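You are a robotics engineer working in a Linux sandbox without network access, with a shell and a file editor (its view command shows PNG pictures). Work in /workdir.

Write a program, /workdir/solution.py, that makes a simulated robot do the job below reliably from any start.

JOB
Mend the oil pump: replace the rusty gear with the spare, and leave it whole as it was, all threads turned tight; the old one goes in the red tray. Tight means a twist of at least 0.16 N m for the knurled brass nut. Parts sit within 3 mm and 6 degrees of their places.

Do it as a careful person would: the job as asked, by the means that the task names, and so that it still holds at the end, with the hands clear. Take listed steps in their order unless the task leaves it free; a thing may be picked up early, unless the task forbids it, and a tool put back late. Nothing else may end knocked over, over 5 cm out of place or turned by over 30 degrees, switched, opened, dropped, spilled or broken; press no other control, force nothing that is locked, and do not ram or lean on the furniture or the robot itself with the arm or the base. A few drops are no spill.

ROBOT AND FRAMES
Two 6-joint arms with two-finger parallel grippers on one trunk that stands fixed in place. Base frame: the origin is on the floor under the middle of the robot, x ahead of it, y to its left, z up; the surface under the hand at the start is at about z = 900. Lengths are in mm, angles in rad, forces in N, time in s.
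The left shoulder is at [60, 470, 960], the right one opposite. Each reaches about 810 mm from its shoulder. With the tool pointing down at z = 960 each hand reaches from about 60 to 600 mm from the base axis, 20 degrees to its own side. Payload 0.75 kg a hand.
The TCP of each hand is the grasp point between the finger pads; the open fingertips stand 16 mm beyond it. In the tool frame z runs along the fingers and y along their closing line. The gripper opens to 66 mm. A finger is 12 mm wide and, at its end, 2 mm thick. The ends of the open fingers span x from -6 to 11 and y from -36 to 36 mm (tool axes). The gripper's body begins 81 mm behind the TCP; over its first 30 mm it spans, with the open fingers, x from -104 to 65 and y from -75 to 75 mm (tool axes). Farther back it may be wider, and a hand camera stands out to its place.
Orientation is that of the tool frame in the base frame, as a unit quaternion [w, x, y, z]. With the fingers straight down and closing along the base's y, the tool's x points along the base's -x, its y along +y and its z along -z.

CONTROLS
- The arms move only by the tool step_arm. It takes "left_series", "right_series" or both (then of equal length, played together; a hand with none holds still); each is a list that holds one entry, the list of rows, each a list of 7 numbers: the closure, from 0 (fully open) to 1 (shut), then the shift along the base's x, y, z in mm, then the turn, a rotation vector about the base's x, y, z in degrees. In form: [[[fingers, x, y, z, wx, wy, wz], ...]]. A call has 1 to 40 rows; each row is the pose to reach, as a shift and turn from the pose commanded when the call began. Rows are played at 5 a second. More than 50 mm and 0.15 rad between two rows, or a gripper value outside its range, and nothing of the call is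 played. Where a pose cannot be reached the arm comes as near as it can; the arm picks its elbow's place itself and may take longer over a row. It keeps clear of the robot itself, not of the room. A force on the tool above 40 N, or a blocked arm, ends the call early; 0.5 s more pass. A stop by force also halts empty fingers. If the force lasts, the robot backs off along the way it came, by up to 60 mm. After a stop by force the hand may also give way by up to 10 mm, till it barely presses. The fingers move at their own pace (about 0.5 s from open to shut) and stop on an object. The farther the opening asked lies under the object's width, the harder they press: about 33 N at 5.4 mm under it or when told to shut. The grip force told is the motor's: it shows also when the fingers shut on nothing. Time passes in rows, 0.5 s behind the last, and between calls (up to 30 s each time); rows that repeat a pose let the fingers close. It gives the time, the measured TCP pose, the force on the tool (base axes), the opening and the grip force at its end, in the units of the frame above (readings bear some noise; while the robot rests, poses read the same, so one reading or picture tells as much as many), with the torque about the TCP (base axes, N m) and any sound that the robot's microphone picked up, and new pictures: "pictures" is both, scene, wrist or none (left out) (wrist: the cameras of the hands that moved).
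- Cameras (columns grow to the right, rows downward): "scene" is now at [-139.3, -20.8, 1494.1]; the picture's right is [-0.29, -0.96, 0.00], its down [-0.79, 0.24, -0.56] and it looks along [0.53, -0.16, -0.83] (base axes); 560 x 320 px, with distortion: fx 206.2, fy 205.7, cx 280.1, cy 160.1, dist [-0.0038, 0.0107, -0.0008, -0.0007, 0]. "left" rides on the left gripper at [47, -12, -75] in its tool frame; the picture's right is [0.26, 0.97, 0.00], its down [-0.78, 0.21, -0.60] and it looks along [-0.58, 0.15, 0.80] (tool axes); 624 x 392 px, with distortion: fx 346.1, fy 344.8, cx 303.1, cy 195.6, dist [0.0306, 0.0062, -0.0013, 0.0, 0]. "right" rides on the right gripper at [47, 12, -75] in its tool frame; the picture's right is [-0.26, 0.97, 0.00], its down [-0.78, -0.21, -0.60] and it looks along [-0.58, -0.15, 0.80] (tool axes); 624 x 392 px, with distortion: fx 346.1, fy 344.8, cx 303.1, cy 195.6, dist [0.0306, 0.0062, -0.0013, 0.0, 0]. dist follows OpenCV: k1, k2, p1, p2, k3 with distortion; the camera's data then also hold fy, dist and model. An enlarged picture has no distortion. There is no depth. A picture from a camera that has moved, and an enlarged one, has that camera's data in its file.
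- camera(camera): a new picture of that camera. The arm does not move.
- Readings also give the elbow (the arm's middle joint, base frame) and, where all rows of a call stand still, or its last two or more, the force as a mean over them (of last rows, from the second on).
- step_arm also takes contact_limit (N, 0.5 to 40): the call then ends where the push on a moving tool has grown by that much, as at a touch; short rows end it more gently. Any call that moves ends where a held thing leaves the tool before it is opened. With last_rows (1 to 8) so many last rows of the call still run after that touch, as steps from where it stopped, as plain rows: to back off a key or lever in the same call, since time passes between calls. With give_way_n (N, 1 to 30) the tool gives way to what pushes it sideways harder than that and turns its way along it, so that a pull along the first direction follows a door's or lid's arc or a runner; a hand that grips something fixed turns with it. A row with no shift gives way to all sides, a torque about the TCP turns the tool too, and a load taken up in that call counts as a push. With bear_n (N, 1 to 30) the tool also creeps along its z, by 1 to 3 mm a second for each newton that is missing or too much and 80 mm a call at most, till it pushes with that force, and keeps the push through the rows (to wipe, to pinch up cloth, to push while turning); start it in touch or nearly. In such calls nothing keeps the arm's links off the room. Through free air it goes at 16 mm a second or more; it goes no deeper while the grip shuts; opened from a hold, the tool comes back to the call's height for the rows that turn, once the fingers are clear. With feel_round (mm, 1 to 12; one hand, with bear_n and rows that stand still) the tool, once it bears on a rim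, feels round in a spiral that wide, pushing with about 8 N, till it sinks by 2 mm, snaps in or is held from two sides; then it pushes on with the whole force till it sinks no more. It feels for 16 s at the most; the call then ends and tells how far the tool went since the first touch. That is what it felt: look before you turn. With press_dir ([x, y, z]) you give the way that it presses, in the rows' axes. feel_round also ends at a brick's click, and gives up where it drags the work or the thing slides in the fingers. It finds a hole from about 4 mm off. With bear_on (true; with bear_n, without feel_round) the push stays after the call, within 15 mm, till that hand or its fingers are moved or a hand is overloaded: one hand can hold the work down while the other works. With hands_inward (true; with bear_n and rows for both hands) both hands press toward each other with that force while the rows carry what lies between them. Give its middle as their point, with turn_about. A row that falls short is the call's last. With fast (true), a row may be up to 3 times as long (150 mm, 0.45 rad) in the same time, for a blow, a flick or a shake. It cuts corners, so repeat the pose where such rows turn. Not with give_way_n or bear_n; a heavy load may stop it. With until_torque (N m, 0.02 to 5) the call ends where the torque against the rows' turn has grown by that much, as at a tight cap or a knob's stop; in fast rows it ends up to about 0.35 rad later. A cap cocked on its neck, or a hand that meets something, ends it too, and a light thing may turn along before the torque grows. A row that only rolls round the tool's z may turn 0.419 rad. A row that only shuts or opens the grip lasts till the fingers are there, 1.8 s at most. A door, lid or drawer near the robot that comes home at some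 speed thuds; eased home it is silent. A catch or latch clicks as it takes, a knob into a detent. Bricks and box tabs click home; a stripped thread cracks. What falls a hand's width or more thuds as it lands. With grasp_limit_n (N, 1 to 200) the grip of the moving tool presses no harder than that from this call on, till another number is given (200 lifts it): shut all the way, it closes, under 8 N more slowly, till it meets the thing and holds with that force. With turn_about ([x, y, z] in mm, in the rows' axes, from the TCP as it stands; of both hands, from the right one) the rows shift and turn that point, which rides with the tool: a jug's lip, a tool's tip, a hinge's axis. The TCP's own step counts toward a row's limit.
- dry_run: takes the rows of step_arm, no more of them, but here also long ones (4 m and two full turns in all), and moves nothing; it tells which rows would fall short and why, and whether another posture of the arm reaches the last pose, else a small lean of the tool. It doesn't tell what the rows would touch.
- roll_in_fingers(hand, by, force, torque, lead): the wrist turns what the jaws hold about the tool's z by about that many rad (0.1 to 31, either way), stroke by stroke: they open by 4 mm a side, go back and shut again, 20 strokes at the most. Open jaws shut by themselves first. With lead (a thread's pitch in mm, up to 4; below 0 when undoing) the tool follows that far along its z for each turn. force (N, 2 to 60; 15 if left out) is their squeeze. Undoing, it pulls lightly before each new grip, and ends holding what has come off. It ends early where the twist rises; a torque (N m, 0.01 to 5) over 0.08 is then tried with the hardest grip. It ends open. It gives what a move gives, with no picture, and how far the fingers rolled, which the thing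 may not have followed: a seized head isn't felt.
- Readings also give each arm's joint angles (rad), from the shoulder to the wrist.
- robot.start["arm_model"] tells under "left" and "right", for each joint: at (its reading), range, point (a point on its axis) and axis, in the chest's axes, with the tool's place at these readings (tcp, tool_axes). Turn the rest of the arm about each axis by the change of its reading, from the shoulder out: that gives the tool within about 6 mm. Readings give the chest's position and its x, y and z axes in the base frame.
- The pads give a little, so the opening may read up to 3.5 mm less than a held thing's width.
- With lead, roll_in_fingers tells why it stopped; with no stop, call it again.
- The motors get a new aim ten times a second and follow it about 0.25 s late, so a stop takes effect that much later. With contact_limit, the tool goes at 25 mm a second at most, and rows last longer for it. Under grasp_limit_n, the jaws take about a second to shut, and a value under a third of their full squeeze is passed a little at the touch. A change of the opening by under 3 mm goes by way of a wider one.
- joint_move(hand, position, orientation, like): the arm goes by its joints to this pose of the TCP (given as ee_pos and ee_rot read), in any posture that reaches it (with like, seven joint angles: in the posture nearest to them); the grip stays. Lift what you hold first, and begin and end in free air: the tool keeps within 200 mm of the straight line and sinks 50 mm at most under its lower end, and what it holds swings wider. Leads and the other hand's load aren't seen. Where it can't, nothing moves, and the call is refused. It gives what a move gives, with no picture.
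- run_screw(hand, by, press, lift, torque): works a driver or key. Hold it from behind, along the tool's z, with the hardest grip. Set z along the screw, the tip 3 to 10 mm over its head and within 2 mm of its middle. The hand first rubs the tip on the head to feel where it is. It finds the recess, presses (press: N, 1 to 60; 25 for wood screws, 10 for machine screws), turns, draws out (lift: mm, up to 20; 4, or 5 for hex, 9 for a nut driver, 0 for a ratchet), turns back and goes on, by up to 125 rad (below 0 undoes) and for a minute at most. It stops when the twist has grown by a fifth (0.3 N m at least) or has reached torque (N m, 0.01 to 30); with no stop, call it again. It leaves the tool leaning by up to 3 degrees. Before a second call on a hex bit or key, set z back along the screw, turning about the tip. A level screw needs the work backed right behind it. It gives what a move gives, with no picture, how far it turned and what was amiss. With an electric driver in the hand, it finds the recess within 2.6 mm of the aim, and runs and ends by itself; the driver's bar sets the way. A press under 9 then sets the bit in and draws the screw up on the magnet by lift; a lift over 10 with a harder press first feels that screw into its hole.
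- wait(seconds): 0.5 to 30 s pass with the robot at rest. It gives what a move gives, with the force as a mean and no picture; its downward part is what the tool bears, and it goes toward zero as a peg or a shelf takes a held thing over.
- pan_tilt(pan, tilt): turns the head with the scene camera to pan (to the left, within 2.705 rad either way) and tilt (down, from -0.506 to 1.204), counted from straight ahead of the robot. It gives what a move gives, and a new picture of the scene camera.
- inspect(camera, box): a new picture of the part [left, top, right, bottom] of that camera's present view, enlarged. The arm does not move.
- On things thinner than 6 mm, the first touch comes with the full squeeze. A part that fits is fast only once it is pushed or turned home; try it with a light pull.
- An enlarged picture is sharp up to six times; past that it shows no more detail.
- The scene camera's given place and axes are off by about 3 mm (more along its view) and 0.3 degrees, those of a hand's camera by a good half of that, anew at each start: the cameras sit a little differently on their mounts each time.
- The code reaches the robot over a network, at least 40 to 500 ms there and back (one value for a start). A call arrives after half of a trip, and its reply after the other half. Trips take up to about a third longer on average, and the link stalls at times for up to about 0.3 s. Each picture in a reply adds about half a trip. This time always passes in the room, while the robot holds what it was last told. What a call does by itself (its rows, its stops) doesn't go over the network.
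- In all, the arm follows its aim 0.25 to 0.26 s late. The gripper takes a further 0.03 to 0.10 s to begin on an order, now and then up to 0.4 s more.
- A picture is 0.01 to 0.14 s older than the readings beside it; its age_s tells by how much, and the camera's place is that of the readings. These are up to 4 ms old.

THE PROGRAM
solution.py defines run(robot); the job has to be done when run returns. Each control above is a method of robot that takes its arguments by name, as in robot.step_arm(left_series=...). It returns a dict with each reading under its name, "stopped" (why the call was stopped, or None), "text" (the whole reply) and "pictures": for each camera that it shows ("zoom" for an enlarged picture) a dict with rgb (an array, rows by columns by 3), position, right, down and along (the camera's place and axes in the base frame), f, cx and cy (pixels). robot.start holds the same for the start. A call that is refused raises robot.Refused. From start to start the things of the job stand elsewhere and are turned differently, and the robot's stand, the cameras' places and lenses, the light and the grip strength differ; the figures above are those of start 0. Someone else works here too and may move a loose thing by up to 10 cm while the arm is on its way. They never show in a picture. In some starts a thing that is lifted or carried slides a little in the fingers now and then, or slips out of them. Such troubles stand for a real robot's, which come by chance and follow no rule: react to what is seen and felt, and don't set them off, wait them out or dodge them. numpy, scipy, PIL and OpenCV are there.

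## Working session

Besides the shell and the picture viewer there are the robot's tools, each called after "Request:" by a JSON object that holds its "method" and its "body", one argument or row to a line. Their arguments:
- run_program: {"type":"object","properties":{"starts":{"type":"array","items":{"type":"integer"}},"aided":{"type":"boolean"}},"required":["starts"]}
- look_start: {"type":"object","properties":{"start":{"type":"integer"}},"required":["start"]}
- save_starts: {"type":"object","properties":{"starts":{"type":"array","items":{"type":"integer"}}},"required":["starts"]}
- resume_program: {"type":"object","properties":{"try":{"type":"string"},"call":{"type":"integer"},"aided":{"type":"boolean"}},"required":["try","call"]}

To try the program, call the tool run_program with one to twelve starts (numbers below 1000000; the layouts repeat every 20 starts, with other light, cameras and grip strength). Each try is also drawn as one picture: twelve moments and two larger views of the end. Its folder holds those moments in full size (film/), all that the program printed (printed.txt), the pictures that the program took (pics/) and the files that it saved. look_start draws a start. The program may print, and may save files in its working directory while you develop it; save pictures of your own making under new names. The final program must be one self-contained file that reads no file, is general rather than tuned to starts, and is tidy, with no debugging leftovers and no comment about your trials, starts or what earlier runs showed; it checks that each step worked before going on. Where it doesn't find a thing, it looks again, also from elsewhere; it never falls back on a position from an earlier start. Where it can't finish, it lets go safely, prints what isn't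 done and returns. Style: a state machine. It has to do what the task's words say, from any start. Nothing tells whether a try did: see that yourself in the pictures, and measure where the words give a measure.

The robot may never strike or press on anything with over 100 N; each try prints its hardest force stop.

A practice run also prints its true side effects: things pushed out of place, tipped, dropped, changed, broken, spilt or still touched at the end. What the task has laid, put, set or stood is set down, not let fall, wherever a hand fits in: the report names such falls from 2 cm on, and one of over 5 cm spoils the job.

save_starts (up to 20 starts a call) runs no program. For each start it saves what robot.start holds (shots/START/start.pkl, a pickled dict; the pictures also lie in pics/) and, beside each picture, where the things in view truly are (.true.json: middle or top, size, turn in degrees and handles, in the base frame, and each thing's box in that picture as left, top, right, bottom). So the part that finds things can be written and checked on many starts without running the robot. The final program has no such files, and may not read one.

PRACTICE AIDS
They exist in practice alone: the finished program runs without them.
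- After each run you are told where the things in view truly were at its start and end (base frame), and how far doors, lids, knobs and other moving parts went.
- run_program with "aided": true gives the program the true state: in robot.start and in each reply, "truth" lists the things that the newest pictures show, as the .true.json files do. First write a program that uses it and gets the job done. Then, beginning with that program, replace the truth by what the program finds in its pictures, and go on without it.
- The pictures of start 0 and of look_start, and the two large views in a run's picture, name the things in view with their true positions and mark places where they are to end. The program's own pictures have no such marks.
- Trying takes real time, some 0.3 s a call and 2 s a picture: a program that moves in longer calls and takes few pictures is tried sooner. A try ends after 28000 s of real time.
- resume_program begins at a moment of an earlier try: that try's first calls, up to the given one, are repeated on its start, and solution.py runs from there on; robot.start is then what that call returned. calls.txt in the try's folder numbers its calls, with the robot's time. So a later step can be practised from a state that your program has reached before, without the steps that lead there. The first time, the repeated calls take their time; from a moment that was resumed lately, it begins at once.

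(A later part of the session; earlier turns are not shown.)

```bash
cd /workdir; cat src/g_hand.py
```

```text
# ---------------------------------------------------------------- a hand at work

STANDOFF = 45.0          # a hand looks at a thing from so far behind its grasp
CLUTCH = 30.0            # at this squeeze the pads slip on a nut before its thread suffers
SNUG, TIGHT = 0.11, 0.16  # N m on a nut that has met its seat, and on a tight one
GUESS = 4.5              # how far a nut's rise may be misjudged in a picture

Plan = namedtuple("Plan", "effort grip source")


class Hand(Arm):
    """An arm that knows the bench. Goals are given as a function from a grip to the poses that the thing may end in."""

    def __init__(self, robot, side, bench):
        super().__init__(robot, side)
        self.bench = bench
        self.home = pose([260, self.chain.shoulder[1], 1140], attitude(0))
        self.load = self.grip = None
        self.acquainted = False         # whether its readings have been tied to the pump

    # ------------------------------------------------------------ planning

    def clearance(self, bulk, solids):
        return min([headroom(bulk), *(piece.gap(solid) for piece in bulk for solid in solids)])

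    def ranked(self, grip, poses):
        """Those poses of a held thing that are roughly in reach, with the effort of each, the easiest first."""
        tools = np.reshape(poses, (-1, 4, 4)) @ inv(grip.held)
        slants, stretches = np.degrees(np.arccos(np.clip(-tools[:, 2, 2], -1, 1))), self.stretch(tools)
        efforts = slants + 5 * np.abs(self.roll(tools)) + 0.2 * np.maximum(0, stretches - 560)
        return [(efforts[k], poses[k]) for k in np.argsort(efforts) if slants[k] < 56 and stretches[k] <= REACH + SLACK]

    def fits(self, thing, grip, T, solids, slack=0.0):
        """Whether the hand can come to a thing at T, or leave it there, and draw it straight up."""
        G, margin = T @ inv(grip.held), 2.5 - slack / 3
        return (headroom(gripper_bulk(G, grip.opening)) > margin and
                all(self.reaches(shifted(G, Z * mm), slack) for mm in (thing.kind.draw, 0)) and
                all(self.clearance(gripper_bulk(backed(G, mm), grip.opening), solids) > margin for mm in (0, 22, STANDOFF)))

    def choices(self, thing, grip, poses, slack=0.0):
        solids = self.bench.solids(thing)
        return (T for _, T in self.ranked(grip, poses) if self.fits(thing, grip, T, solids, slack))

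    def choose(self, thing, grip, poses, slack=0.0):
        return next(self.choices(thing, grip, poses, slack), None)

    def plan(self, thing, T, goals, slack=0.0, rough=False):
        """The easiest way to take a thing at T so that it can go on to one of its goals, if there is any."""
        sources, options = thing.kind.alike(T), []
        for grip in thing.kind.rough if rough else thing.kind.grips:
            here = self.ranked(grip, sources)
            there = here and self.ranked(grip, goals(grip))
            if there:
                options.append((here[0][0] + there[0][0] + 0.2 * abs(grip.lean), grip))
        for effort, grip in sorted(options, key=lambda option: option[0]):
            source = self.choose(thing, grip, sources, slack)
            if source is not None and self.choose(thing, grip, goals(grip), slack) is not None:
                return Plan(effort, grip, source)
        return None

    def goal_for(self, goals):
        """Where the load, as it now sits in the fingers, is best taken; None if the hand cannot."""
        poses = goals(self.grip)
        T = self.choose(self.load, self.grip, poses)
        return self.choose(self.load, self.grip, poses, SLACK) if T is None else T

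    # ------------------------------------------------------------ moving

    def bulk(self, T):
        return gripper_bulk(T, self.width) + (placed(self.load.kind.bulk, T @ self.grip.held) if self.load else [])

    def crossing(self, T, height, bow):
        """Level poses from above the present one to above T; bow bends them toward the robot."""
        ends = self.target, T
        points, rolls = [E[:3, 3] for E in ends], [self.roll(E) for E in ends]
        slants = [turn_vector(slant_of(E)) for E in ends]
        steps = max(flat(points[1] - points[0]) / 30, abs(rolls[1] - rolls[0]) / 0.14, math.dist(*slants) / 0.1)
        poses = []
        for s in np.linspace(0, 1, int(steps) + 2):
            p, roll, slant = ((1 - s) * a + s * b for a, b in (points, rolls, slants))
            at = pose([p[0] - bow * math.sin(math.pi * s), p[1], max(p[2], height)])
            poses.append(pose(at[:3, 3], turn(slant) @ attitude(self.radial(at) + roll)))
        return poses

    def travel(self, T):
        """Up, across and down to T, no higher than it takes to keep clear of all that is known."""
        self.get_in_step()
        self.bias = np.zeros(6)
        self.doubt = self.doubt + WANDER
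        solids = self.bench.solids()
        grazing = max(E[2, 3] - headroom(self.bulk(E)) for E in (self.target, T))
        routes = []
        for over, bow in itertools.product((50, 80, 110, 150), (0, 50)):
            poses = self.crossing(T, grazing + over, bow)
            routes.append((min(self.clearance(self.bulk(self.leant_into_reach(P)), solids) for P in poses), poses))
            if routes[-1][0] > 15:
                break
        room, poses = max(routes, key=lambda route: route[0])
        log(f"    {self.side} travel to {T[:3, 3].round()} room {room:.0f} of {len(routes)}")  #dev
        self.follow(self.line(poses[0], 20) + poses[1:] + self.line(T, 20, poses[-1]))

    def follow(self, poses):
        self.play(self.commands([self.leant_into_reach(P) for P in poses]))

    def overlook(self, point, height):
        """Goes to where the camera has a point in the middle of its picture, from so far above."""
        out = level(self.radial(pose(point)))
        self.travel(self.leant_into_reach(pose(point + Z * height - out * 0.45 * height, attitude(heading(out)))))
        if not self.load and self.opening < 60:
            self.fingers(66)

    def retire(self):
        if math.dist(self.target[:3, 3], self.home[:3, 3]) > 30:
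            self.travel(self.home)

    # ------------------------------------------------------------ looking

    def load_solids(self):
        return placed(self.load.kind.bulk, self.pose @ self.grip.held) if self.load else []

    def anchor(self, view, but=None):
        """Ties the arm's readings to the pump as a view shows it. Tells whether it does."""
        pump = self.bench.pump
        shape, things = self.bench.pump_edges(but)
        others = self.bench.solids(*things) + self.load_solids()
        prior = spread(3, 1, self.pose[:3, 3] - pump.T[:3, 3])
        fit = best_of([refine(view, shape, pump.T, prior, others, (7, 4, 3, 2)), locate(view, shape, [pump.T], 12, prior, others)])
        if not self.acquainted or fit.share < 0.5:
            guesses = [shifted(spun(pump.T, a * DEG), view.T[:3, 2] * depth) for a in (-4, 0, 4) for depth in range(-14, 15, 7)]
            fit = best_of([fit, locate(view, shape, guesses, 50, prior / 16, others, 10)])
        seen, before = pump.T @ inv(fit.T) @ self.pose, self.pose  #dev
        show(view, shape, fit.T, others, "anchor")  #dev
        expected = self.acquainted and math.dist(fit.T[:3, 3], pump.T[:3, 3]) < 8
        if not (fit.holds(70, 0.5) or fit.holds(200, 0.44) or (expected and fit.holds(40, 0.33))):
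            log(f"    anchor {fit.support:.0f} {fit.share:.2f} FAILS")  #dev
            return False
        self.learn(view, fit, pump.T, variances(0.2, 0.1))
        log(f"    anchor {fit.support:.0f} {fit.share:.2f} s{self.surprise:.0f} saw", difference(seen, before) * UNITS, "took", difference(self.pose, before) * UNITS)  #dev
        self.acquainted = True
        return True

    def view_pump(self, but=None):
        view = self.look()
        if not self.anchor(view, but):
            self.acquainted = False
            raise Setback("the pump does not show where it was")
        return view

    def gauge(self, thing):
        """Measures how a thing sits on the pump, and notes its place from that. A nut keeps the rise
        that its turns were counted to, if the picture agrees."""
        view, bench, kind = self.view_pump(thing), self.bench, thing.kind
        others, prior = bench.solids(thing), spread((0.6, 0.6, 3), (1, 1, 8))
        fit = best_of(refine(view, kind.shape, spun(bench.seat(thing, rise), spin), prior, others)
                      for rise in np.arange(0, 20, 3.0) for spin in kind.spins[kind.spins < TOOTH])
        log(f"    gauge {thing.name} {fit.support:.0f} {fit.share:.2f}", difference(fit.T, bench.seat(thing)) * UNITS)  #dev
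        show(view, kind.shape, fit.T, others, "gauge")  #dev
        if not (fit.holds(25, 0.4) and kind.is_marked(view, fit.T, others)):
            thing.place = Place.UNKNOWN
            raise Setback(f"the {thing.name} does not show on the pump")
        if not (kind is NUT and thing.place is Place.PUMP and math.dist(fit.T[:3, 3], thing.T[:3, 3]) < GUESS):
            thing.counted = False
            bench.found(thing, fit.T)
        if kind is COVER and thing.place is Place.PUMP:
            bench.found(thing, refine(view, kind.shape, thing.T, spread((1, 1, 0.01), (0.01, 0.01, 1)), others).T)
            log("      cover at", difference(thing.T, bench.seat(thing)) * UNITS)  #dev

    def sight(self, thing, mm):
        """Finds a loose thing anew, within so many mm of where it was or else anywhere in view, unless that place is hidden.
        It also tells the hand its height and, if it stands upright, its tilt."""
        bench, kind, view = self.bench, thing.kind, self.look()
        if bench.over_pump(thing.middle):
            self.anchor(view)
        pixels = mm * view.f[0] / math.dist(view.T[:3, 3], thing.middle)
        guesses = [spun(thing.T, spin) for spin in kind.spins[kind.spins < TOOTH]]
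        tilt = 8 if tilt_of(thing.T) > 5 * DEG else 2.5
        others, prior = bench.solids(thing) + self.load_solids(), spread((10, 10, 4), (tilt, tilt, 10))
        fit = locate(view, kind.shape, guesses, pixels, prior, others)
        if kind.marks:
            fit = either_way(view, kind.shape, fit, prior, others)
        log(f"    sight {thing.name} {fit.support:.0f} {fit.share:.2f}", difference(fit.T, thing.T) * UNITS)  #dev
        show(view, kind.shape, fit.T, (), "sight")  #dev
        if fit.share < 0.5 and kind.grips:
            fit = best_of([fit, bench.identify(view, thing, thing.middle, 20, (4, 2.5))])
        if not (fit.holds(25, 0.55) or fit.holds(40, 0.42) or fit.holds(60, 0.35)):
            if Edges(view, kind.shape, thing.T, others).exposure(thing.T) < 35:
                return
            if self.load or not bench.search(view, thing, lambda point: view, (4, 2.5), 3):
                thing.place = Place.UNKNOWN
                raise Setback(f"the {thing.name} is not where it was")
            return
        T, in_hand, give = fit.T, inv(self.pose) @ fit.T, 0.3 if tilt_of(fit.T) < 9 * DEG else 20
        before = self.pose  #dev
        if self.learn(view, fit, bench.settled(thing, T), variances((200, 200, 0.5), (give, give, 90)), 40):
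            T = refine(view, kind.shape, bench.settled(thing, self.pose @ in_hand), spread((10, 10, 0.4), (give, give, 10)), others).T
        log(f"      s{self.surprise:.0f} took", difference(self.pose, before) * UNITS, "thing", difference(T, thing.T) * UNITS)  #dev
        bench.found(thing, T)

    def review(self, thing, mm):
        if thing.place is not Place.PUMP:
            self.sight(thing, mm)
        elif thing.kind is COVER:
            self.view_pump()
        else:
            self.gauge(thing)

    def watch(self, fresh=False):
        """Sees how the load sits in the fingers, which changes when it is freshly taken or slides. Returns the view."""
        self.feel()
        masked, kind = self.look(), self.load.kind
        view, fingers = copy.copy(masked), finger_bulk(self.pose, self.width)
        view.hidden = np.zeros_like(masked.hidden)
        T, pinch = self.pose @ self.grip.held, apply(self.pose, (2, 0, 8))
        axes = np.kron(np.eye(2), self.pose[:3, :3])
        prior = axes @ spread(1, (1, 1.5, 3), np.array([2, 0, 8]) - self.grip.held[:3, 3]) @ axes.T
        fit = refine(view, kind.shape, T, prior * (1 if fresh else 16), fingers, (9, 6, 4, 2.5) if fresh else (4, 2.5))
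        kept = fit  #dev
        slid = refine(view, kind.shape, T, prior / 9, fingers, (9, 6, 4, 2.5))
        if slid.share < 0.7:
            guesses = [turned_about(spun(T, spin), pinch, turn(self.pose[:3, 1] * swing * DEG))
                       for swing in (-24, -12, 0, 12, 24) for spin in kind.spins[kind.spins < TOOTH]]
            slid = best_of([slid, locate(view, kind.shape, guesses, 30, prior / 16, fingers)])
        if slid.merit > 1.25 * fit.merit:
            fit = slid
        log(f"    watch {self.load.name} {kept.support:.0f} {kept.share:.2f} slid {slid.support:.0f} {slid.share:.2f}", difference(inv(self.pose) @ fit.T, self.grip.held) * UNITS)  #dev
        show(view, kind.shape, fit.T, fingers, "watch")  #dev
        if fit.holds(20, 0.3):
            self.grip = self.grip._replace(held=inv(self.pose) @ fit.T)
        return masked

    # ------------------------------------------------------------ taking and leaving

    def feel(self):
        """Makes sure that the load is still between the fingers."""
        self.load.T = self.pose @ self.grip.held
        if self.width < self.grip.least - 1:
            thing, self.load = self.load, None
            thing.place = Place.UNKNOWN
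            raise Setback(f"the {thing.name} slipped out of the fingers")

    def pinch(self, thing, grip, squeeze=200):
        self.fingers(0, squeeze)
        if not grip.least < self.width < grip.most:
            width = self.width
            self.fingers(grip.opening)
            raise Setback(f"the fingers shut to {width:.0f} mm on the {thing.name}")

    def take_on(self, thing, grip):
        self.load, self.grip = thing, grip
        thing.place, thing.tight = Place.HAND, False

    def back_off(self):
        self.follow(self.line(backed(self.target, STANDOFF), 10))

    def let_go(self):
        self.relax()
        thing, self.load = self.load, None
        T = self.pose @ self.grip.held
        self.bench.found(thing, turned_about(T, T[:3, 3], turn_onto(T[:3, 2], Z)) if tilt_of(T) < 12 * DEG else T)
        self.fingers(self.grip.opening)
        self.back_off()

    def keeps(self, thing, plan):
        """The pose in which a thing is now seen, if the plan still serves to take it there."""
        T = min(thing.kind.alike(thing.T), key=lambda T: np.linalg.norm(difference(T, plan.source)[3:]))
        off = difference(T, plan.source)
        return T if np.linalg.norm(off[:3]) < 15 and np.linalg.norm(off[3:]) < 20 * DEG else None

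    def pick(self, thing, goals, rough=False):
        """Takes a thing so that it can go on to one of its goals, and draws it up."""
        if thing.place is not Place.PUMP and (tilt_of(thing.T) > 9 * DEG or self.bench.over_pump(thing.middle)):
            self.overlook(thing.middle, 90)
            self.sight(thing, 20)
        for _ in range(5):
            plan = self.plan(thing, thing.T, goals, 0, rough) or self.plan(thing, thing.T, goals, SLACK, rough)
            if not plan:
                raise Setback(f"the {self.side} hand finds no grasp on the {thing.name}")
            grip = plan.grip
            self.fingers(grip.opening)
            self.travel(backed(plan.source @ inv(grip.held), STANDOFF))
            self.review(thing, 20)
            source = self.keeps(thing, plan)
            if source is not None and self.fits(thing, grip, source, self.bench.solids(thing), 1.5 * SLACK):
                break
        else:
            raise Setback(f"the {thing.name} does not stay in one place")
        log(f"  {self.side} picks {thing.name} lean {grip.lean}{' ROUGH' * rough} roll {self.roll(self.target):.2f} effort {plan.effort:.0f}")  #dev
        thing.T, stand = source, backed(source @ inv(grip.held), STANDOFF)
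        self.follow(self.line(stand, 10) + self.line(backed(stand, 18 - STANDOFF), 10, stand))
        self.review(thing, 6)
        source = self.keeps(thing, plan._replace(source=source))
        if source is None:
            raise Setback(f"the {thing.name} has moved")
        self.settle(source @ inv(grip.held), 1.2, 1.5)
        self.pinch(thing, grip)
        self.take_on(thing, grip._replace(held=inv(self.pose) @ source))
        self.watch(fresh=True)
        self.lift()

    def lift(self):
        self.follow(self.line(shifted(self.target, Z * (self.load.kind.draw + 3)), 5))
        self.feel()

    def put(self, goals):
        """Sets the load down in one of its goals, lets go, and sees how it has come to rest."""
        thing = self.load
        for step in (self.travel, lambda T: self.move(T, 10)):
            goal = self.goal_for(goals)
            if goal is None:
                raise Setback(f"the {self.side} hand cannot set the {thing.name} down there")
            step(shifted(goal @ inv(self.grip.held), Z * (thing.kind.draw + 8)))
            self.watch()
        self.move(shifted(goal @ inv(self.grip.held), Z * 12), 6)
        if not self.probe(-36) or self.height(goal) > 10:
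            self.bench.blocked.append(apply(goal, thing.kind.middle))
            raise Setback(f"the {thing.name} met nothing to rest on where it should")
        self.feel()
        self.let_go()
        self.sight(thing, 10)

    # ------------------------------------------------------------ fitting

    def height(self, goal):
        return (self.pose @ self.grip.held)[2, 3] - goal[2, 3]

    def line_up(self, goal, rise):
        """Holds the load so far over its goal on the pump, with both seen in the same pictures."""
        self.travel(shifted(goal @ inv(self.grip.held), Z * (rise + 8)))
        for _ in range(3):
            view = self.watch()
            if self.load.kind is not COVER and not self.anchor(view):
                raise Setback("the pump does not show past the load")
            G, foot = shifted(goal, Z * rise) @ inv(self.grip.held), self.grip.held[:3, 3]
            log("    line_up", difference(G @ self.grip.held, self.pose @ self.grip.held) * UNITS)  #dev
            if flat(self.error(G, foot)) < 0.7 and abs(self.error(G, foot)[2]) < 2.5:
                return
            self.settle(G, 0.6, 2.0, foot)

    def depth(self, goal):
        """How far under its goal the load is now being pressed."""
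        return goal[2, 3] - (self.target @ self.grip.held)[2, 3]

    def wriggle(self, goal, twist, rounds):
        """Keeps bearing on the load and stirs it in widening circles. Tells whether it has sunk in."""
        start, pressed = self.height(goal), shifted(goal, -Z * self.depth(goal))
        for k in range(rounds):
            turns = k + np.arange(1, 11) / 10
            stirred = [spun(shifted(pressed, (0.8 + 0.8 * s) * level(2 * math.pi * s)), twist * min(s, 2) * math.sin(4.2 * math.pi * s)) for s in turns]
            self.play(self.commands([T @ inv(self.grip.held) for T in stirred]))
            log("      wriggle", k, (self.pose @ self.grip.held)[:3, 3] - goal[:3, 3], self.force)  #dev
            if self.height(goal) < start - 1.8:
                self.relax()
                return True
        return False

    def insert(self, goal, entry, twist):
        """Lowers the load into its seat on the pump, and lets go once it is home."""
        thing = self.load
        self.line_up(goal, entry + 4)
        for _ in range(8):
            self.probe(min(self.depth(goal) - 14, -1))
            self.feel()
            log(f"    insert rests at {self.height(goal):.1f}")  #dev
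            if self.height(goal) < 3.5:
                self.let_go()
                if thing.kind is COVER:
                    self.overlook(goal[:3, 3], 85)
                self.gauge(thing)
                if thing.place is not Place.PUMP:
                    raise Setback(f"the {thing.name} does not sit home")
                return
            if not self.wriggle(goal, twist, 6):
                break
        raise Setback(f"the {thing.name} catches {self.height(goal):.0f} mm over its seat")

    def driver_phase(self):
        """How the driving gear's teeth stand in the open pump, or None if they do not show."""
        pump = self.bench.pump
        self.overlook(apply(pump.T, Z * FACE), 110 if self.load else 75)
        view, axis = self.view_pump(), pump.T @ pose([*DRIVER, GEAR_SEAT])
        others = self.bench.solids() + self.load_solids()
        fit = best_of(refine(view, DRIVER_TEETH, spun(axis, spin), spread(0.4, (0.3, 0.3, 8)), others, (4, 3, 2)) for spin in np.arange(6) * TOOTH / 6)
        log(f"    driver {fit.support:.0f} {fit.share:.2f}", difference(fit.T, axis) * UNITS)  #dev
        show(view, DRIVER_TEETH, fit.T, others, "driver")  #dev
        return difference(fit.T, axis)[5] if fit.holds(25, 0.35) else None

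    # ------------------------------------------------------------ nuts

    def sweep(self, nut):
        """The grip that turns a nut farthest in one stroke, with the lowest and highest spin of that stroke."""
        seat, solids = self.bench.seat(nut), self.bench.solids(nut)
        spins = self.radial(seat) - heading(seat[:3, 0]) + np.linspace(-2.85, 2.85, 31)
        best = None
        for grip in (grip for grip in NUT.grips if 0 <= grip.lean <= 42):
            fitting = itertools.groupby(spins, lambda spin: self.fits(nut, grip, spun(seat, spin), solids))
            run = max((list(group) for fits, group in fitting if fits), key=len, default=[])
            merit = len(run) - grip.lean / 4
            if len(run) > 3 and (best is None or merit > best[0]):
                best = merit, grip, run[0], run[-1]
            if len(run) > 16:
                break
        return best and best[1:]

    def viewing_spin(self, nut, low, high):
        """The spin between low and high at which the camera looks most nearly across the pump."""
        middle = (low + high) / 2
        return float(np.clip(middle + wrap(heading(-nut.seat[:3, 3]) - middle), low, high))

    def on_stud(self, nut, spin, rise):
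        return spun(self.bench.seat(nut, float(np.clip(rise, 0, THREAD))), spin)

    def stroke(self, nut, grip, first, last, rise, lead=PITCH, press=0.0):
        """Goes round a stud from one spin to another, following the thread. Returns the nut's new rise."""
        spins = np.linspace(first, last, int(abs(last - first) / (0.2 if grip.lean else 0.39)) + 2)[1:]
        rises = rise + (spins - first) * lead / (2 * math.pi)
        self.play(self.commands([shifted(self.on_stud(nut, *at), -Z * press) @ inv(grip.held) for at in zip(spins, rises)]), fast=True)
        return rises[-1]

    def regrip(self, nut, grip, first, last, rise, squeeze):
        """Opens, goes round to the start of the next stroke, and shuts on the nut again."""
        self.fingers(grip.opening - 3)
        self.stroke(nut, grip, first, last, rise, lead=0)
        G = self.on_stud(nut, last, rise) @ inv(grip.held)
        log("      regrip", self.error(G), f"rise {rise:.1f}")  #dev
        if flat(self.error(G)) > 2 or abs(self.error(G)[2]) > 2.5:
            self.settle(G, 1.5, 2)
        self.pinch(nut, grip, squeeze)

    def straddle(self, nut, grip, low, high):
        """Puts the open fingers round a nut on its stud. Returns their spin and the nut's rise."""
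        spin = self.viewing_spin(nut, low, high)
        self.fingers(grip.opening - 3)
        self.travel(self.leant_into_reach(backed(self.on_stud(nut, spin, self.bench.rise(nut)) @ inv(grip.held), STANDOFF)))
        self.gauge(nut)
        if nut.place is not Place.PUMP:
            raise Setback(f"the {nut.name} is not on its stud")
        rise = float(np.clip(self.bench.rise(nut), 0, THREAD))
        G = self.on_stud(nut, spin, rise) @ inv(grip.held)
        self.follow(self.line(backed(G, 14), 10))
        self.view_pump()
        self.settle(G, 1.5, 2)
        return spin, rise

    def comes_along(self):
        """Pulls lightly on a pinched nut. Tells whether it came along; if not, stops pulling."""
        self.relax()
        start = self.pose[2, 3]
        held = self.probe(14, 9) or self.pose[2, 3] < start + 5
        if held:
            self.relax()
        return not held

    def unscrew(self, nut, grip, low, high):
        """Turns a nut off its stud and draws it up."""
        spin, rise = self.straddle(nut, grip, low, high)
        nut.tight = False
        while rise < THREAD + 3:
            self.regrip(nut, grip, spin, low, rise, 200)
            spin, rise = high, self.stroke(nut, grip, low, high, rise, press=1.0)
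            nut.T = self.on_stud(nut, spin, rise)
            log("      undo", self.error(nut.T @ inv(grip.held)), self.force, self.torque, self.width)  #dev
            if rise > THREAD - 1 and self.comes_along():
                self.take_on(nut, grip)
                self.lift()
                return
        raise Setback(f"the {nut.name} does not come off")

    def start_nut(self, low, high):
        """Puts the held nut on its stud and gives it its first stroke, till the thread holds it. Returns its rise."""
        nut = self.load
        spin = self.viewing_spin(nut, min(low + 2.5, high), high)
        goal = self.on_stud(nut, spin, THREAD)
        self.line_up(goal, 7)
        self.probe(-18)
        log(f"    nut rests at {self.height(goal):.1f}")  #dev
        if self.height(goal) > 0.5 and self.wriggle(goal, 0, 4):
            self.probe(-12)
        self.feel()
        rise = self.stroke(nut, self.grip, spin, low, THREAD, press=self.depth(goal))
        log("      first", self.error(self.on_stud(nut, low, rise) @ inv(self.grip.held)), self.force, self.torque, self.width)  #dev
        if self.comes_along():
            raise Setback(f"the {nut.name} has not taken the thread")
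        self.load = None
        nut.T, nut.place, nut.counted = self.on_stud(nut, low, rise), Place.PUMP, True
        return rise

    def twist(self):
        return -self.torque @ self.read[:3, 2]

    def twisted(self, enough):
        """Whether the nut takes that twist, with as much to spare for the wrist's friction as the pads can give.
        A reading that says so is checked against a second."""
        if enough == TIGHT:
            enough = np.clip(0.009 * self.squeeze, TIGHT + 0.03, TIGHT + 0.07)
        first = self.twist()
        if first > enough:
            self.note(self.robot.wait(seconds=0.5))
            log(f"      again {self.twist():.2f}")  #dev
        return first + self.twist() > 2 * enough

    def run_down(self, nut, grip, low, high, spin, rise, enough):
        """Turns a nut on till its twist is enough: in long strokes while it cannot meet its seat, then in short
        steps. Where the nut rolls toward the pads' edge, they take it anew. Returns the last spin."""
        doubt = 1.2 if nut.counted else GUESS
        while rise > -doubt - 1.5:
            self.regrip(nut, grip, spin, high, rise, CLUTCH)
            spin, rolled = high, 0.0
            while spin > low and rolled < 4:
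                step = 0.15 if self.twist() > 0.06 else max(0.35, (rise - doubt) / PITCH * 2 * math.pi)
                last = max(low, spin - step)
                spin, rise = last, self.stroke(nut, grip, spin, last, rise, press=1.0 + 1.5 * (rise > THREAD - 1))
                nut.T = self.on_stud(nut, spin, rise)
                rolled = abs(self.error(nut.T @ inv(grip.held)) @ self.pose[:3, 0])
                log(f"      screw rise {rise:.2f} twist {self.twist():.2f} rolled {rolled:.1f}", self.error(nut.T @ inv(grip.held)), self.force, self.width)  #dev
                if self.twisted(enough):
                    return spin
        raise Setback(f"the {nut.name} does not get tight")

    def screw(self, nut, grip, low, high, spin, rise, enough):
        """From fingers that are round a nut at that spin, runs it down and sees that it is home.
        One that binds on the way is taken off again."""
        spin = self.run_down(nut, grip, low, high, spin, rise, enough)
        self.fingers(grip.opening - 3)
        self.stroke(nut, grip, spin, self.viewing_spin(nut, low, high), self.bench.rise(nut), lead=0)
        self.back_off()
        if self.bench.rise(nut) < (1.2 if nut.counted else GUESS):
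            nut.T, nut.counted = self.bench.seat(nut), True
        self.gauge(nut)
        if nut.place is not Place.PUMP:
            raise Setback(f"the {nut.name} is not on its stud")
        if enough == TIGHT and self.bench.rise(nut) > GUESS:
            self.unscrew(nut, grip, low, high)
            raise Setback(f"the {nut.name} binds before it is home")
```

```bash
cd /workdir; cat src/h_job.py
```

```text
# ---------------------------------------------------------------- the job

class State(Enum):
    SURVEY = auto()
    FIND = auto()
    UNDO_NUT = auto()
    LIFT_COVER = auto()
    SCRAP_GEAR = auto()
    FIT_GEAR = auto()
    FIT_COVER = auto()
    FIT_NUT = auto()
    TIGHTEN = auto()
    INSPECT = auto()
    FINISH = auto()


TRIES = 6                # setbacks in one step before that step is given up
REGRASP = 2, 4           # and those after which it begins anew, with empty hands and fresh bearings
EASY = 65                # a grasp of more effort is avoided by setting the thing down between
UPRIGHT = (0,), (7, -7)  # tilts at which a thing is set down to stand: straight, or else nearly so


def postures(thing):
    """The tilts at which a thing may be set down, the most upright first."""
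    return *UPRIGHT, *((tilt, tilt + 10) for tilt in np.degrees(thing.kind.tilts))


def anywhere(thing):
    """The goals of a thing that is only to be lifted."""
    return lambda grip: thing.kind.alike(thing.T)


def only(T):
    return lambda grip: [T]


class Job:
    """The state machine. Each state is chosen from what is known of the things, so after a setback
    the work goes on from wherever they turn out to be."""

    def __init__(self, robot):
        self.robot, self.bench = robot, Bench(robot)
        self.hands = [Hand(robot, side, self.bench) for side in ("right", "left")]
        self.setbacks = Counter()
        self.surveyed = self.inspected = False
        self.phase = 0.0                # of the driving gear's teeth

    def run(self):
        while True:
            state, thing = self.next_step()
            log_state(self, state, thing)  #dev
            if state is State.FINISH:
                return self.finish()
            try:
                for hand in self.hands:
                    if hand.load and state is not State.FIND and (hand.load is not thing or self.setbacks[state, thing] in REGRASP):
                        self.park(hand)
                        hand.acquainted &= not self.setbacks[state, thing]
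                getattr(self, state.name.lower())(thing)
            except (Setback, self.robot.Refused) as setback:
                print(f"{state.name}: {setback}")
                self.setbacks[state, thing] += 1
                self.recover()

    def open_steps(self):
        """The steps that are still to do, in their order, each with whether the later ones must wait for it."""
        b = self.bench
        if not self.surveyed:
            yield State.SURVEY, None, True
        if b.spare.place is not Place.PUMP:
            for thing in (*b.nuts, b.cover):
                if thing.place is not Place.LOOSE or b.over_pump(thing.middle):
                    yield (State.LIFT_COVER, thing, True) if thing is b.cover else (State.UNDO_NUT, thing, thing.place is Place.PUMP)
        if b.rusty.place is not Place.TRAY:
            yield State.SCRAP_GEAR, b.rusty, b.rusty.place is Place.PUMP
        if b.spare.place is not Place.PUMP:
            yield State.FIT_GEAR, b.spare, True
        if b.cover.place is not Place.PUMP:
            yield State.FIT_COVER, b.cover, True
        yield from ((State.FIT_NUT, nut, False) for nut in b.nuts if nut.place is not Place.PUMP)
        yield from ((State.TIGHTEN, nut, False) for nut in b.nuts if nut.place is Place.PUMP and not nut.tight)
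        if not self.inspected:
            yield State.INSPECT, None, False

    def next_step(self):
        for state, thing, binding in self.open_steps():
            needed = [thing, self.bench.tray] if state is State.SCRAP_GEAR else [thing] if thing else []
            lost = [t for t in needed if t.place is Place.UNKNOWN]
            step = (State.FIND, lost[0]) if lost else (state, thing)
            if self.setbacks[step] < (2 if lost else TRIES) and self.setbacks[state, thing] < TRIES:
                return step
            if binding:
                break
        return State.FINISH, None

    # ------------------------------------------------------------ the states

    def survey(self, _):
        """Clears the head's view and finds the things of the job and those in its way."""
        b = self.bench
        self.find(b.pump)
        b.chart()
        for thing in (b.leaflet, b.tray, b.block, b.spare):
            b.scan(thing)
        self.worker(b.pump.T)
        self.surveyed = True

    def find(self, thing):
        """Looks for a thing with the head, turned this way and that, and then with the hands' cameras from above."""
        b = self.bench
        if thing.seat is not None and thing.T is not None and b.over_pump(thing.middle):
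            hand = self.worker(b.pump.T)
            hand.overlook(b.seat(thing, 15)[:3, 3], 75)
            try:
                return hand.gauge(thing)
            except Setback:
                pass
        for hand in self.hands:
            hand.retire()
        for pan, tilt in ((0, 0.85), (0.5, 0.9), (-0.5, 0.9)):
            b.face(pan, tilt)
            if b.scan(thing):
                return
        middle = thing.middle if thing.T is not None else np.array([420.0, 0, BENCH])
        for offset in ((0, 0), (0, 130), (0, -130), (110, 0), (-110, 0), (0, 260), (0, -260)):
            point = np.array([*(middle[:2] + offset), BENCH])
            hand = self.nearest(point)
            if flat(point - hand.chain.shoulder) < 700 and not hand.load:
                self.ready(hand).overlook(point, 150)
                view = hand.look()
                if b.search(view, thing, lambda _: view, (5, 3)):
                    return
        raise Setback(f"the {thing.name} is nowhere to be seen")

    def undo_nut(self, nut):
        if nut.place is Place.PUMP:
            hand, sweep = self.nut_hand(nut)
            hand.unscrew(nut, *sweep)
        self.put_aside(nut)

    def lift_cover(self, cover):
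        self.put_aside(cover)

    def scrap_gear(self, gear):
        tray = self.bench.tray
        tilts = {0, min(np.degrees([0, *gear.kind.tilts]), key=lambda tilt: abs(tilt * DEG - tilt_of(gear.T)))}

        def goals(grip):
            return self.bench.rests(gear, apply(tray.T, [(x, y, 4) for x in (0, -14, 14) for y in (0, -6, 6)]), tilts)(grip)

        hand = self.fetch(gear, goals)
        hand.overlook(tray.T[:3, 3], 130)
        hand.watch()
        hand.sight(tray, 25)
        hand.put(goals)
        if gear.place is not Place.TRAY:
            raise Setback("the rusty gear is not in the tray")

    def fit_gear(self, gear):
        b = self.bench
        self.phase = self.worker(b.seat(gear)).driver_phase() or self.phase

        def goals(grip):
            return gear.kind.alike(spun(b.seat(gear), TOOTH / 2 - self.phase)) if tilt_in(grip) < 42 * DEG else []

        hand = self.fetch(gear, goals)
        hand.insert(hand.goal_for(goals), FACE - GEAR_SEAT - TEETH_FOOT, 2.5 * DEG)

    def fit_cover(self, cover):
        seat = self.bench.seat(cover)
        self.fetch(cover, only(seat)).insert(seat, SHAFT_TOP - FACE, 0.4 * DEG)

    def fit_nut(self, nut):
        hand, (grip, low, high) = self.nut_hand(nut)
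        middle = hand.on_stud(nut, (low + high) / 2, THREAD)

        def goals(other):
            off = angle_between(other.held[:3, 2], grip.held[:3, 2])
            return [middle] if off < (12 if self.holder(nut) else 1) * DEG else []

        self.fetch(nut, goals, [hand])
        hand.screw(nut, grip, low, high, low, hand.start_nut(low, high), SNUG)

    def tighten(self, nut):
        """With all nuts down, turns each tight, crosswise."""
        hand, sweep = self.nut_hand(nut)
        hand.screw(nut, *sweep, *hand.straddle(nut, *sweep), TIGHT)
        nut.tight = True

    def inspect(self, _):
        """A last look at the pump and into the tray."""
        b = self.bench
        hand = self.worker(b.pump.T)
        hand.overlook(apply(b.pump.T, Z * FACE), 85)
        hand.gauge(b.cover)
        if b.rusty.place is Place.TRAY:
            hand = self.ready(self.nearest(b.rusty.middle))
            hand.overlook(b.rusty.middle, 100)
            hand.sight(b.tray, 25)
            hand.sight(b.rusty, 20)
        self.inspected = b.rusty.place is Place.TRAY or self.setbacks[State.INSPECT, None] > 0
        if not self.inspected:
            raise Setback("the rusty gear is not in the tray")

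    def finish(self):
        """Sets down what is still held, clears the hands and tells what is not done."""
        for hand in self.hands:
            for _ in range(3):
                try:
                    if hand.load:
                        self.park(hand)
                    hand.retire()
                    break
                except (Setback, self.robot.Refused):
                    self.recover()
        left = [f"{state.name} {thing.name if thing else ''}".strip() for state, thing, _ in self.open_steps()] if self.surveyed else ["all"]
        print("Not done: " + ", ".join(left) if left else "The pump is mended and the rusty gear is in the red tray.")

    def recover(self):
        """After a setback: lets go of what is not a load, and lifts the hands that are down."""
        for hand in self.hands:
            try:
                if hand.load:
                    hand.fingers(0)
                    hand.feel()
            except (Setback, self.robot.Refused) as setback:
                print(setback)
            try:
                if not hand.load and hand.opening < hand.width + 1:
                    hand.fingers(hand.width + 12)
                rise = BENCH + 125 - hand.target[2, 3]
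                if rise > 0:
                    hand.follow(hand.line(shifted(hand.target, Z * min(rise, 50)), 6))
            except (Setback, self.robot.Refused) as setback:
                print(setback)

    # ------------------------------------------------------------ who does what

    def holder(self, thing):
        return next((hand for hand in self.hands if hand.load is thing), None)

    def nearest(self, point):
        return min(self.hands, key=lambda hand: flat(point - hand.chain.shoulder))

    def ready(self, hand):
        """Takes the other hand out of the way."""
        for other in self.hands:
            if other is not hand:
                other.retire()
        return hand

    def acquaint(self, hand):
        """Lets a hand that has no bearings at the pump take them from a full view of it."""
        pump = self.bench.pump
        for height in (85, 130, 85, 110):
            if hand.acquainted or hand.load:
                return hand
            hand.overlook(apply(pump.T, Z * FACE), height)
            if not hand.anchor(hand.look()) and height == 130:
                self.find(pump)
        if not hand.acquainted:
            raise Setback(f"the {hand.side} hand's camera does not show the pump")
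        return hand

    def worker(self, T):
        return self.acquaint(self.ready(self.nearest(T[:3, 3])))

    def nut_hand(self, nut):
        seat = self.bench.seat(nut)[:3, 3]
        for hand in sorted(self.hands, key=lambda hand: flat(seat - hand.chain.shoulder) - 60 * hand.acquainted):
            if hand.sweep(nut):
                sweep = self.acquaint(self.ready(hand)).sweep(nut)
                if sweep:
                    log(f"  {hand.side} sweep lean {sweep[0].lean} range {sweep[2] - sweep[1]:.2f}")  #dev
                    return hand, sweep
        raise Setback(f"no hand can turn the {nut.name}")

    def ablest(self, hands, thing, goals, most=math.inf, rough=False):
        plans = {hand: hand.plan(thing, thing.T, goals, SLACK * rough, rough) for hand in hands}
        efforts = {hand: plan.effort for hand, plan in plans.items() if plan and plan.effort < most}
        return min(efforts, key=efforts.get, default=None)

    def fetch(self, thing, goals, hands=None):
        """Gets a thing into one of the hands, held so that it can go to one of its goals. Returns that hand."""
        hands = hands or self.hands
        for _ in range(8):
            holder = self.holder(thing)
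            if holder in hands and holder.goal_for(goals) is not None:
                return self.ready(holder)
            hand = None if holder else self.ablest(hands, thing, goals, EASY)
            if not hand and self.relay(thing, goals, hands):
                continue
            if not holder and (hand := hand or self.ablest(hands, thing, goals)):
                self.take(hand, thing, goals, for_pump=thing is not self.bench.rusty)
            else:
                self.put_aside(thing)
        raise Setback(f"the {thing.name} cannot be brought into a fit grip")

    def take(self, hand, thing, goals, rough=False, for_pump=False):
        self.ready(hand)
        if for_pump or self.bench.over_pump(thing.middle):
            self.acquaint(hand)
        hand.pick(thing, goals, rough)

    def relay(self, thing, goals, hands):
        """Stands a thing up where one of the hands can take it better. Tells whether it has found such a place."""
        holder = self.holder(thing)
        giver = holder or self.ablest(self.hands, thing, anywhere(thing))
        grips = sorted(thing.kind.grips, key=tilt_in) if giver else []
        taker = next((hand for grip in grips for hand in hands if hand.choose(thing, grip, goals(grip)) is not None), None)
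        if not taker:
            return False

        def wish(points):
            farther = np.max([np.linalg.norm(points - hand.chain.shoulder, axis=1) for hand in (giver, taker)], 0)
            return 2 * farther.clip(430) + 0.1 * np.linalg.norm(points - thing.middle, axis=1)

        for tilts in UPRIGHT:
            for spot in itertools.islice(self.bench.spots(thing, wish), 25 if tilt_of(thing.T) < 60 * DEG else 3):
                rests = self.bench.rests(thing, [spot], tilts)
                given = holder.goal_for(rests) is not None if holder else giver.plan(thing, thing.T, rests)
                if given and (thing.kind is COVER or self.eases(taker, thing, spot, goals)):
                    log(f"  relay {thing.name} {giver.side} -> {taker.side} at {spot} tilts {tilts}")  #dev
                    if not holder:
                        self.take(giver, thing, rests)
                    self.ready(giver).put(rests)
                    return True
        return False

    def eases(self, hand, thing, spot, goals):
        """Whether a hand would take a thing from a spot clearly more easily than it can now."""
        then = hand.plan(thing, thing.kind.resting(spot), goals)
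        now = then and not self.holder(thing) and hand.plan(thing, thing.T, goals)
        return bool(then) and (not now or then.effort < now.effort - 15)

    def put_aside(self, thing):
        """Sets a thing down in the open, as nearly upright as a hand can manage."""
        if not self.holder(thing):
            hand = self.ablest(self.hands, thing, anywhere(thing))
            if hand:
                ways = (rests for tilts in postures(thing) for rests in itertools.islice(self.parking(hand, thing, tilts), 0, 60, 20)
                        if tilt_of(thing.T) > 30 * DEG and hand.plan(thing, thing.T, rests))
                self.take(hand, thing, next(ways, anywhere(thing)))
            elif hand := self.ablest(self.hands, thing, anywhere(thing), rough=True):
                self.take(hand, thing, anywhere(thing), rough=True)
            else:
                hand = self.ready(self.nearest(thing.middle))
                hand.overlook(thing.middle, 90)
                hand.sight(thing, 20)
                raise Setback(f"no hand can take the {thing.name} as it lies")
        self.park(self.holder(thing))

    def parking(self, hand, thing, tilts, gap=0):
        """The goals at each free spot between the pump and that arm, well in from the bench's edge."""
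        b = self.bench

        def wish(points):
            out = np.linalg.norm(points - hand.chain.shoulder, axis=1)
            return np.linalg.norm(points - b.pump.T[:3, 3], axis=1) + 2 * np.abs(out - out.clip(280, 440)) - b.inset(points).clip(0, 110)

        return (b.rests(thing, [spot + Z * gap], tilts) for spot in b.spots(thing, wish))

    def rightable(self, thing, T):
        """Whether a hand could take a thing that lies at T, and set it down more upright."""
        spot = np.array([*apply(T, thing.kind.middle)[:2], BENCH])
        rests = self.bench.rests(thing, [spot], [tilt for tilts in postures(thing) for tilt in tilts if tilt * DEG < tilt_of(T) - 25 * DEG])
        return any(hand.plan(thing, T, rests) for hand in self.hands)

    def park(self, hand):
        """Sets a hand's load down as nearly upright as it can. One that must lie is turned so that it can be righted."""
        thing = hand.load
        for tilts, gap in (*((tilts, 0) for tilts in postures(thing)), ((tilt_in(hand.grip) / DEG,), 10)):
            slack = 0 if tilts in UPRIGHT else SLACK
            for rests in itertools.islice(self.parking(hand, thing, tilts, gap), 200):
                poses = hand.choices(thing, hand.grip, rests(hand.grip), slack)
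                if (first := next(poses, None)) is None:
                    continue
                if slack and not gap:
                    rests = next((only(T) for T in itertools.chain([first], poses) if self.rightable(thing, T)), rests)
                log(f"  park {thing.name} at {rests(hand.grip)[0][:3, 3].round()} tilts {tilts}")  #dev
                return self.ready(hand).put(rests)
        raise Setback(f"there is no room to set the {thing.name} down")


def run(robot):
    Job(robot).run()
```

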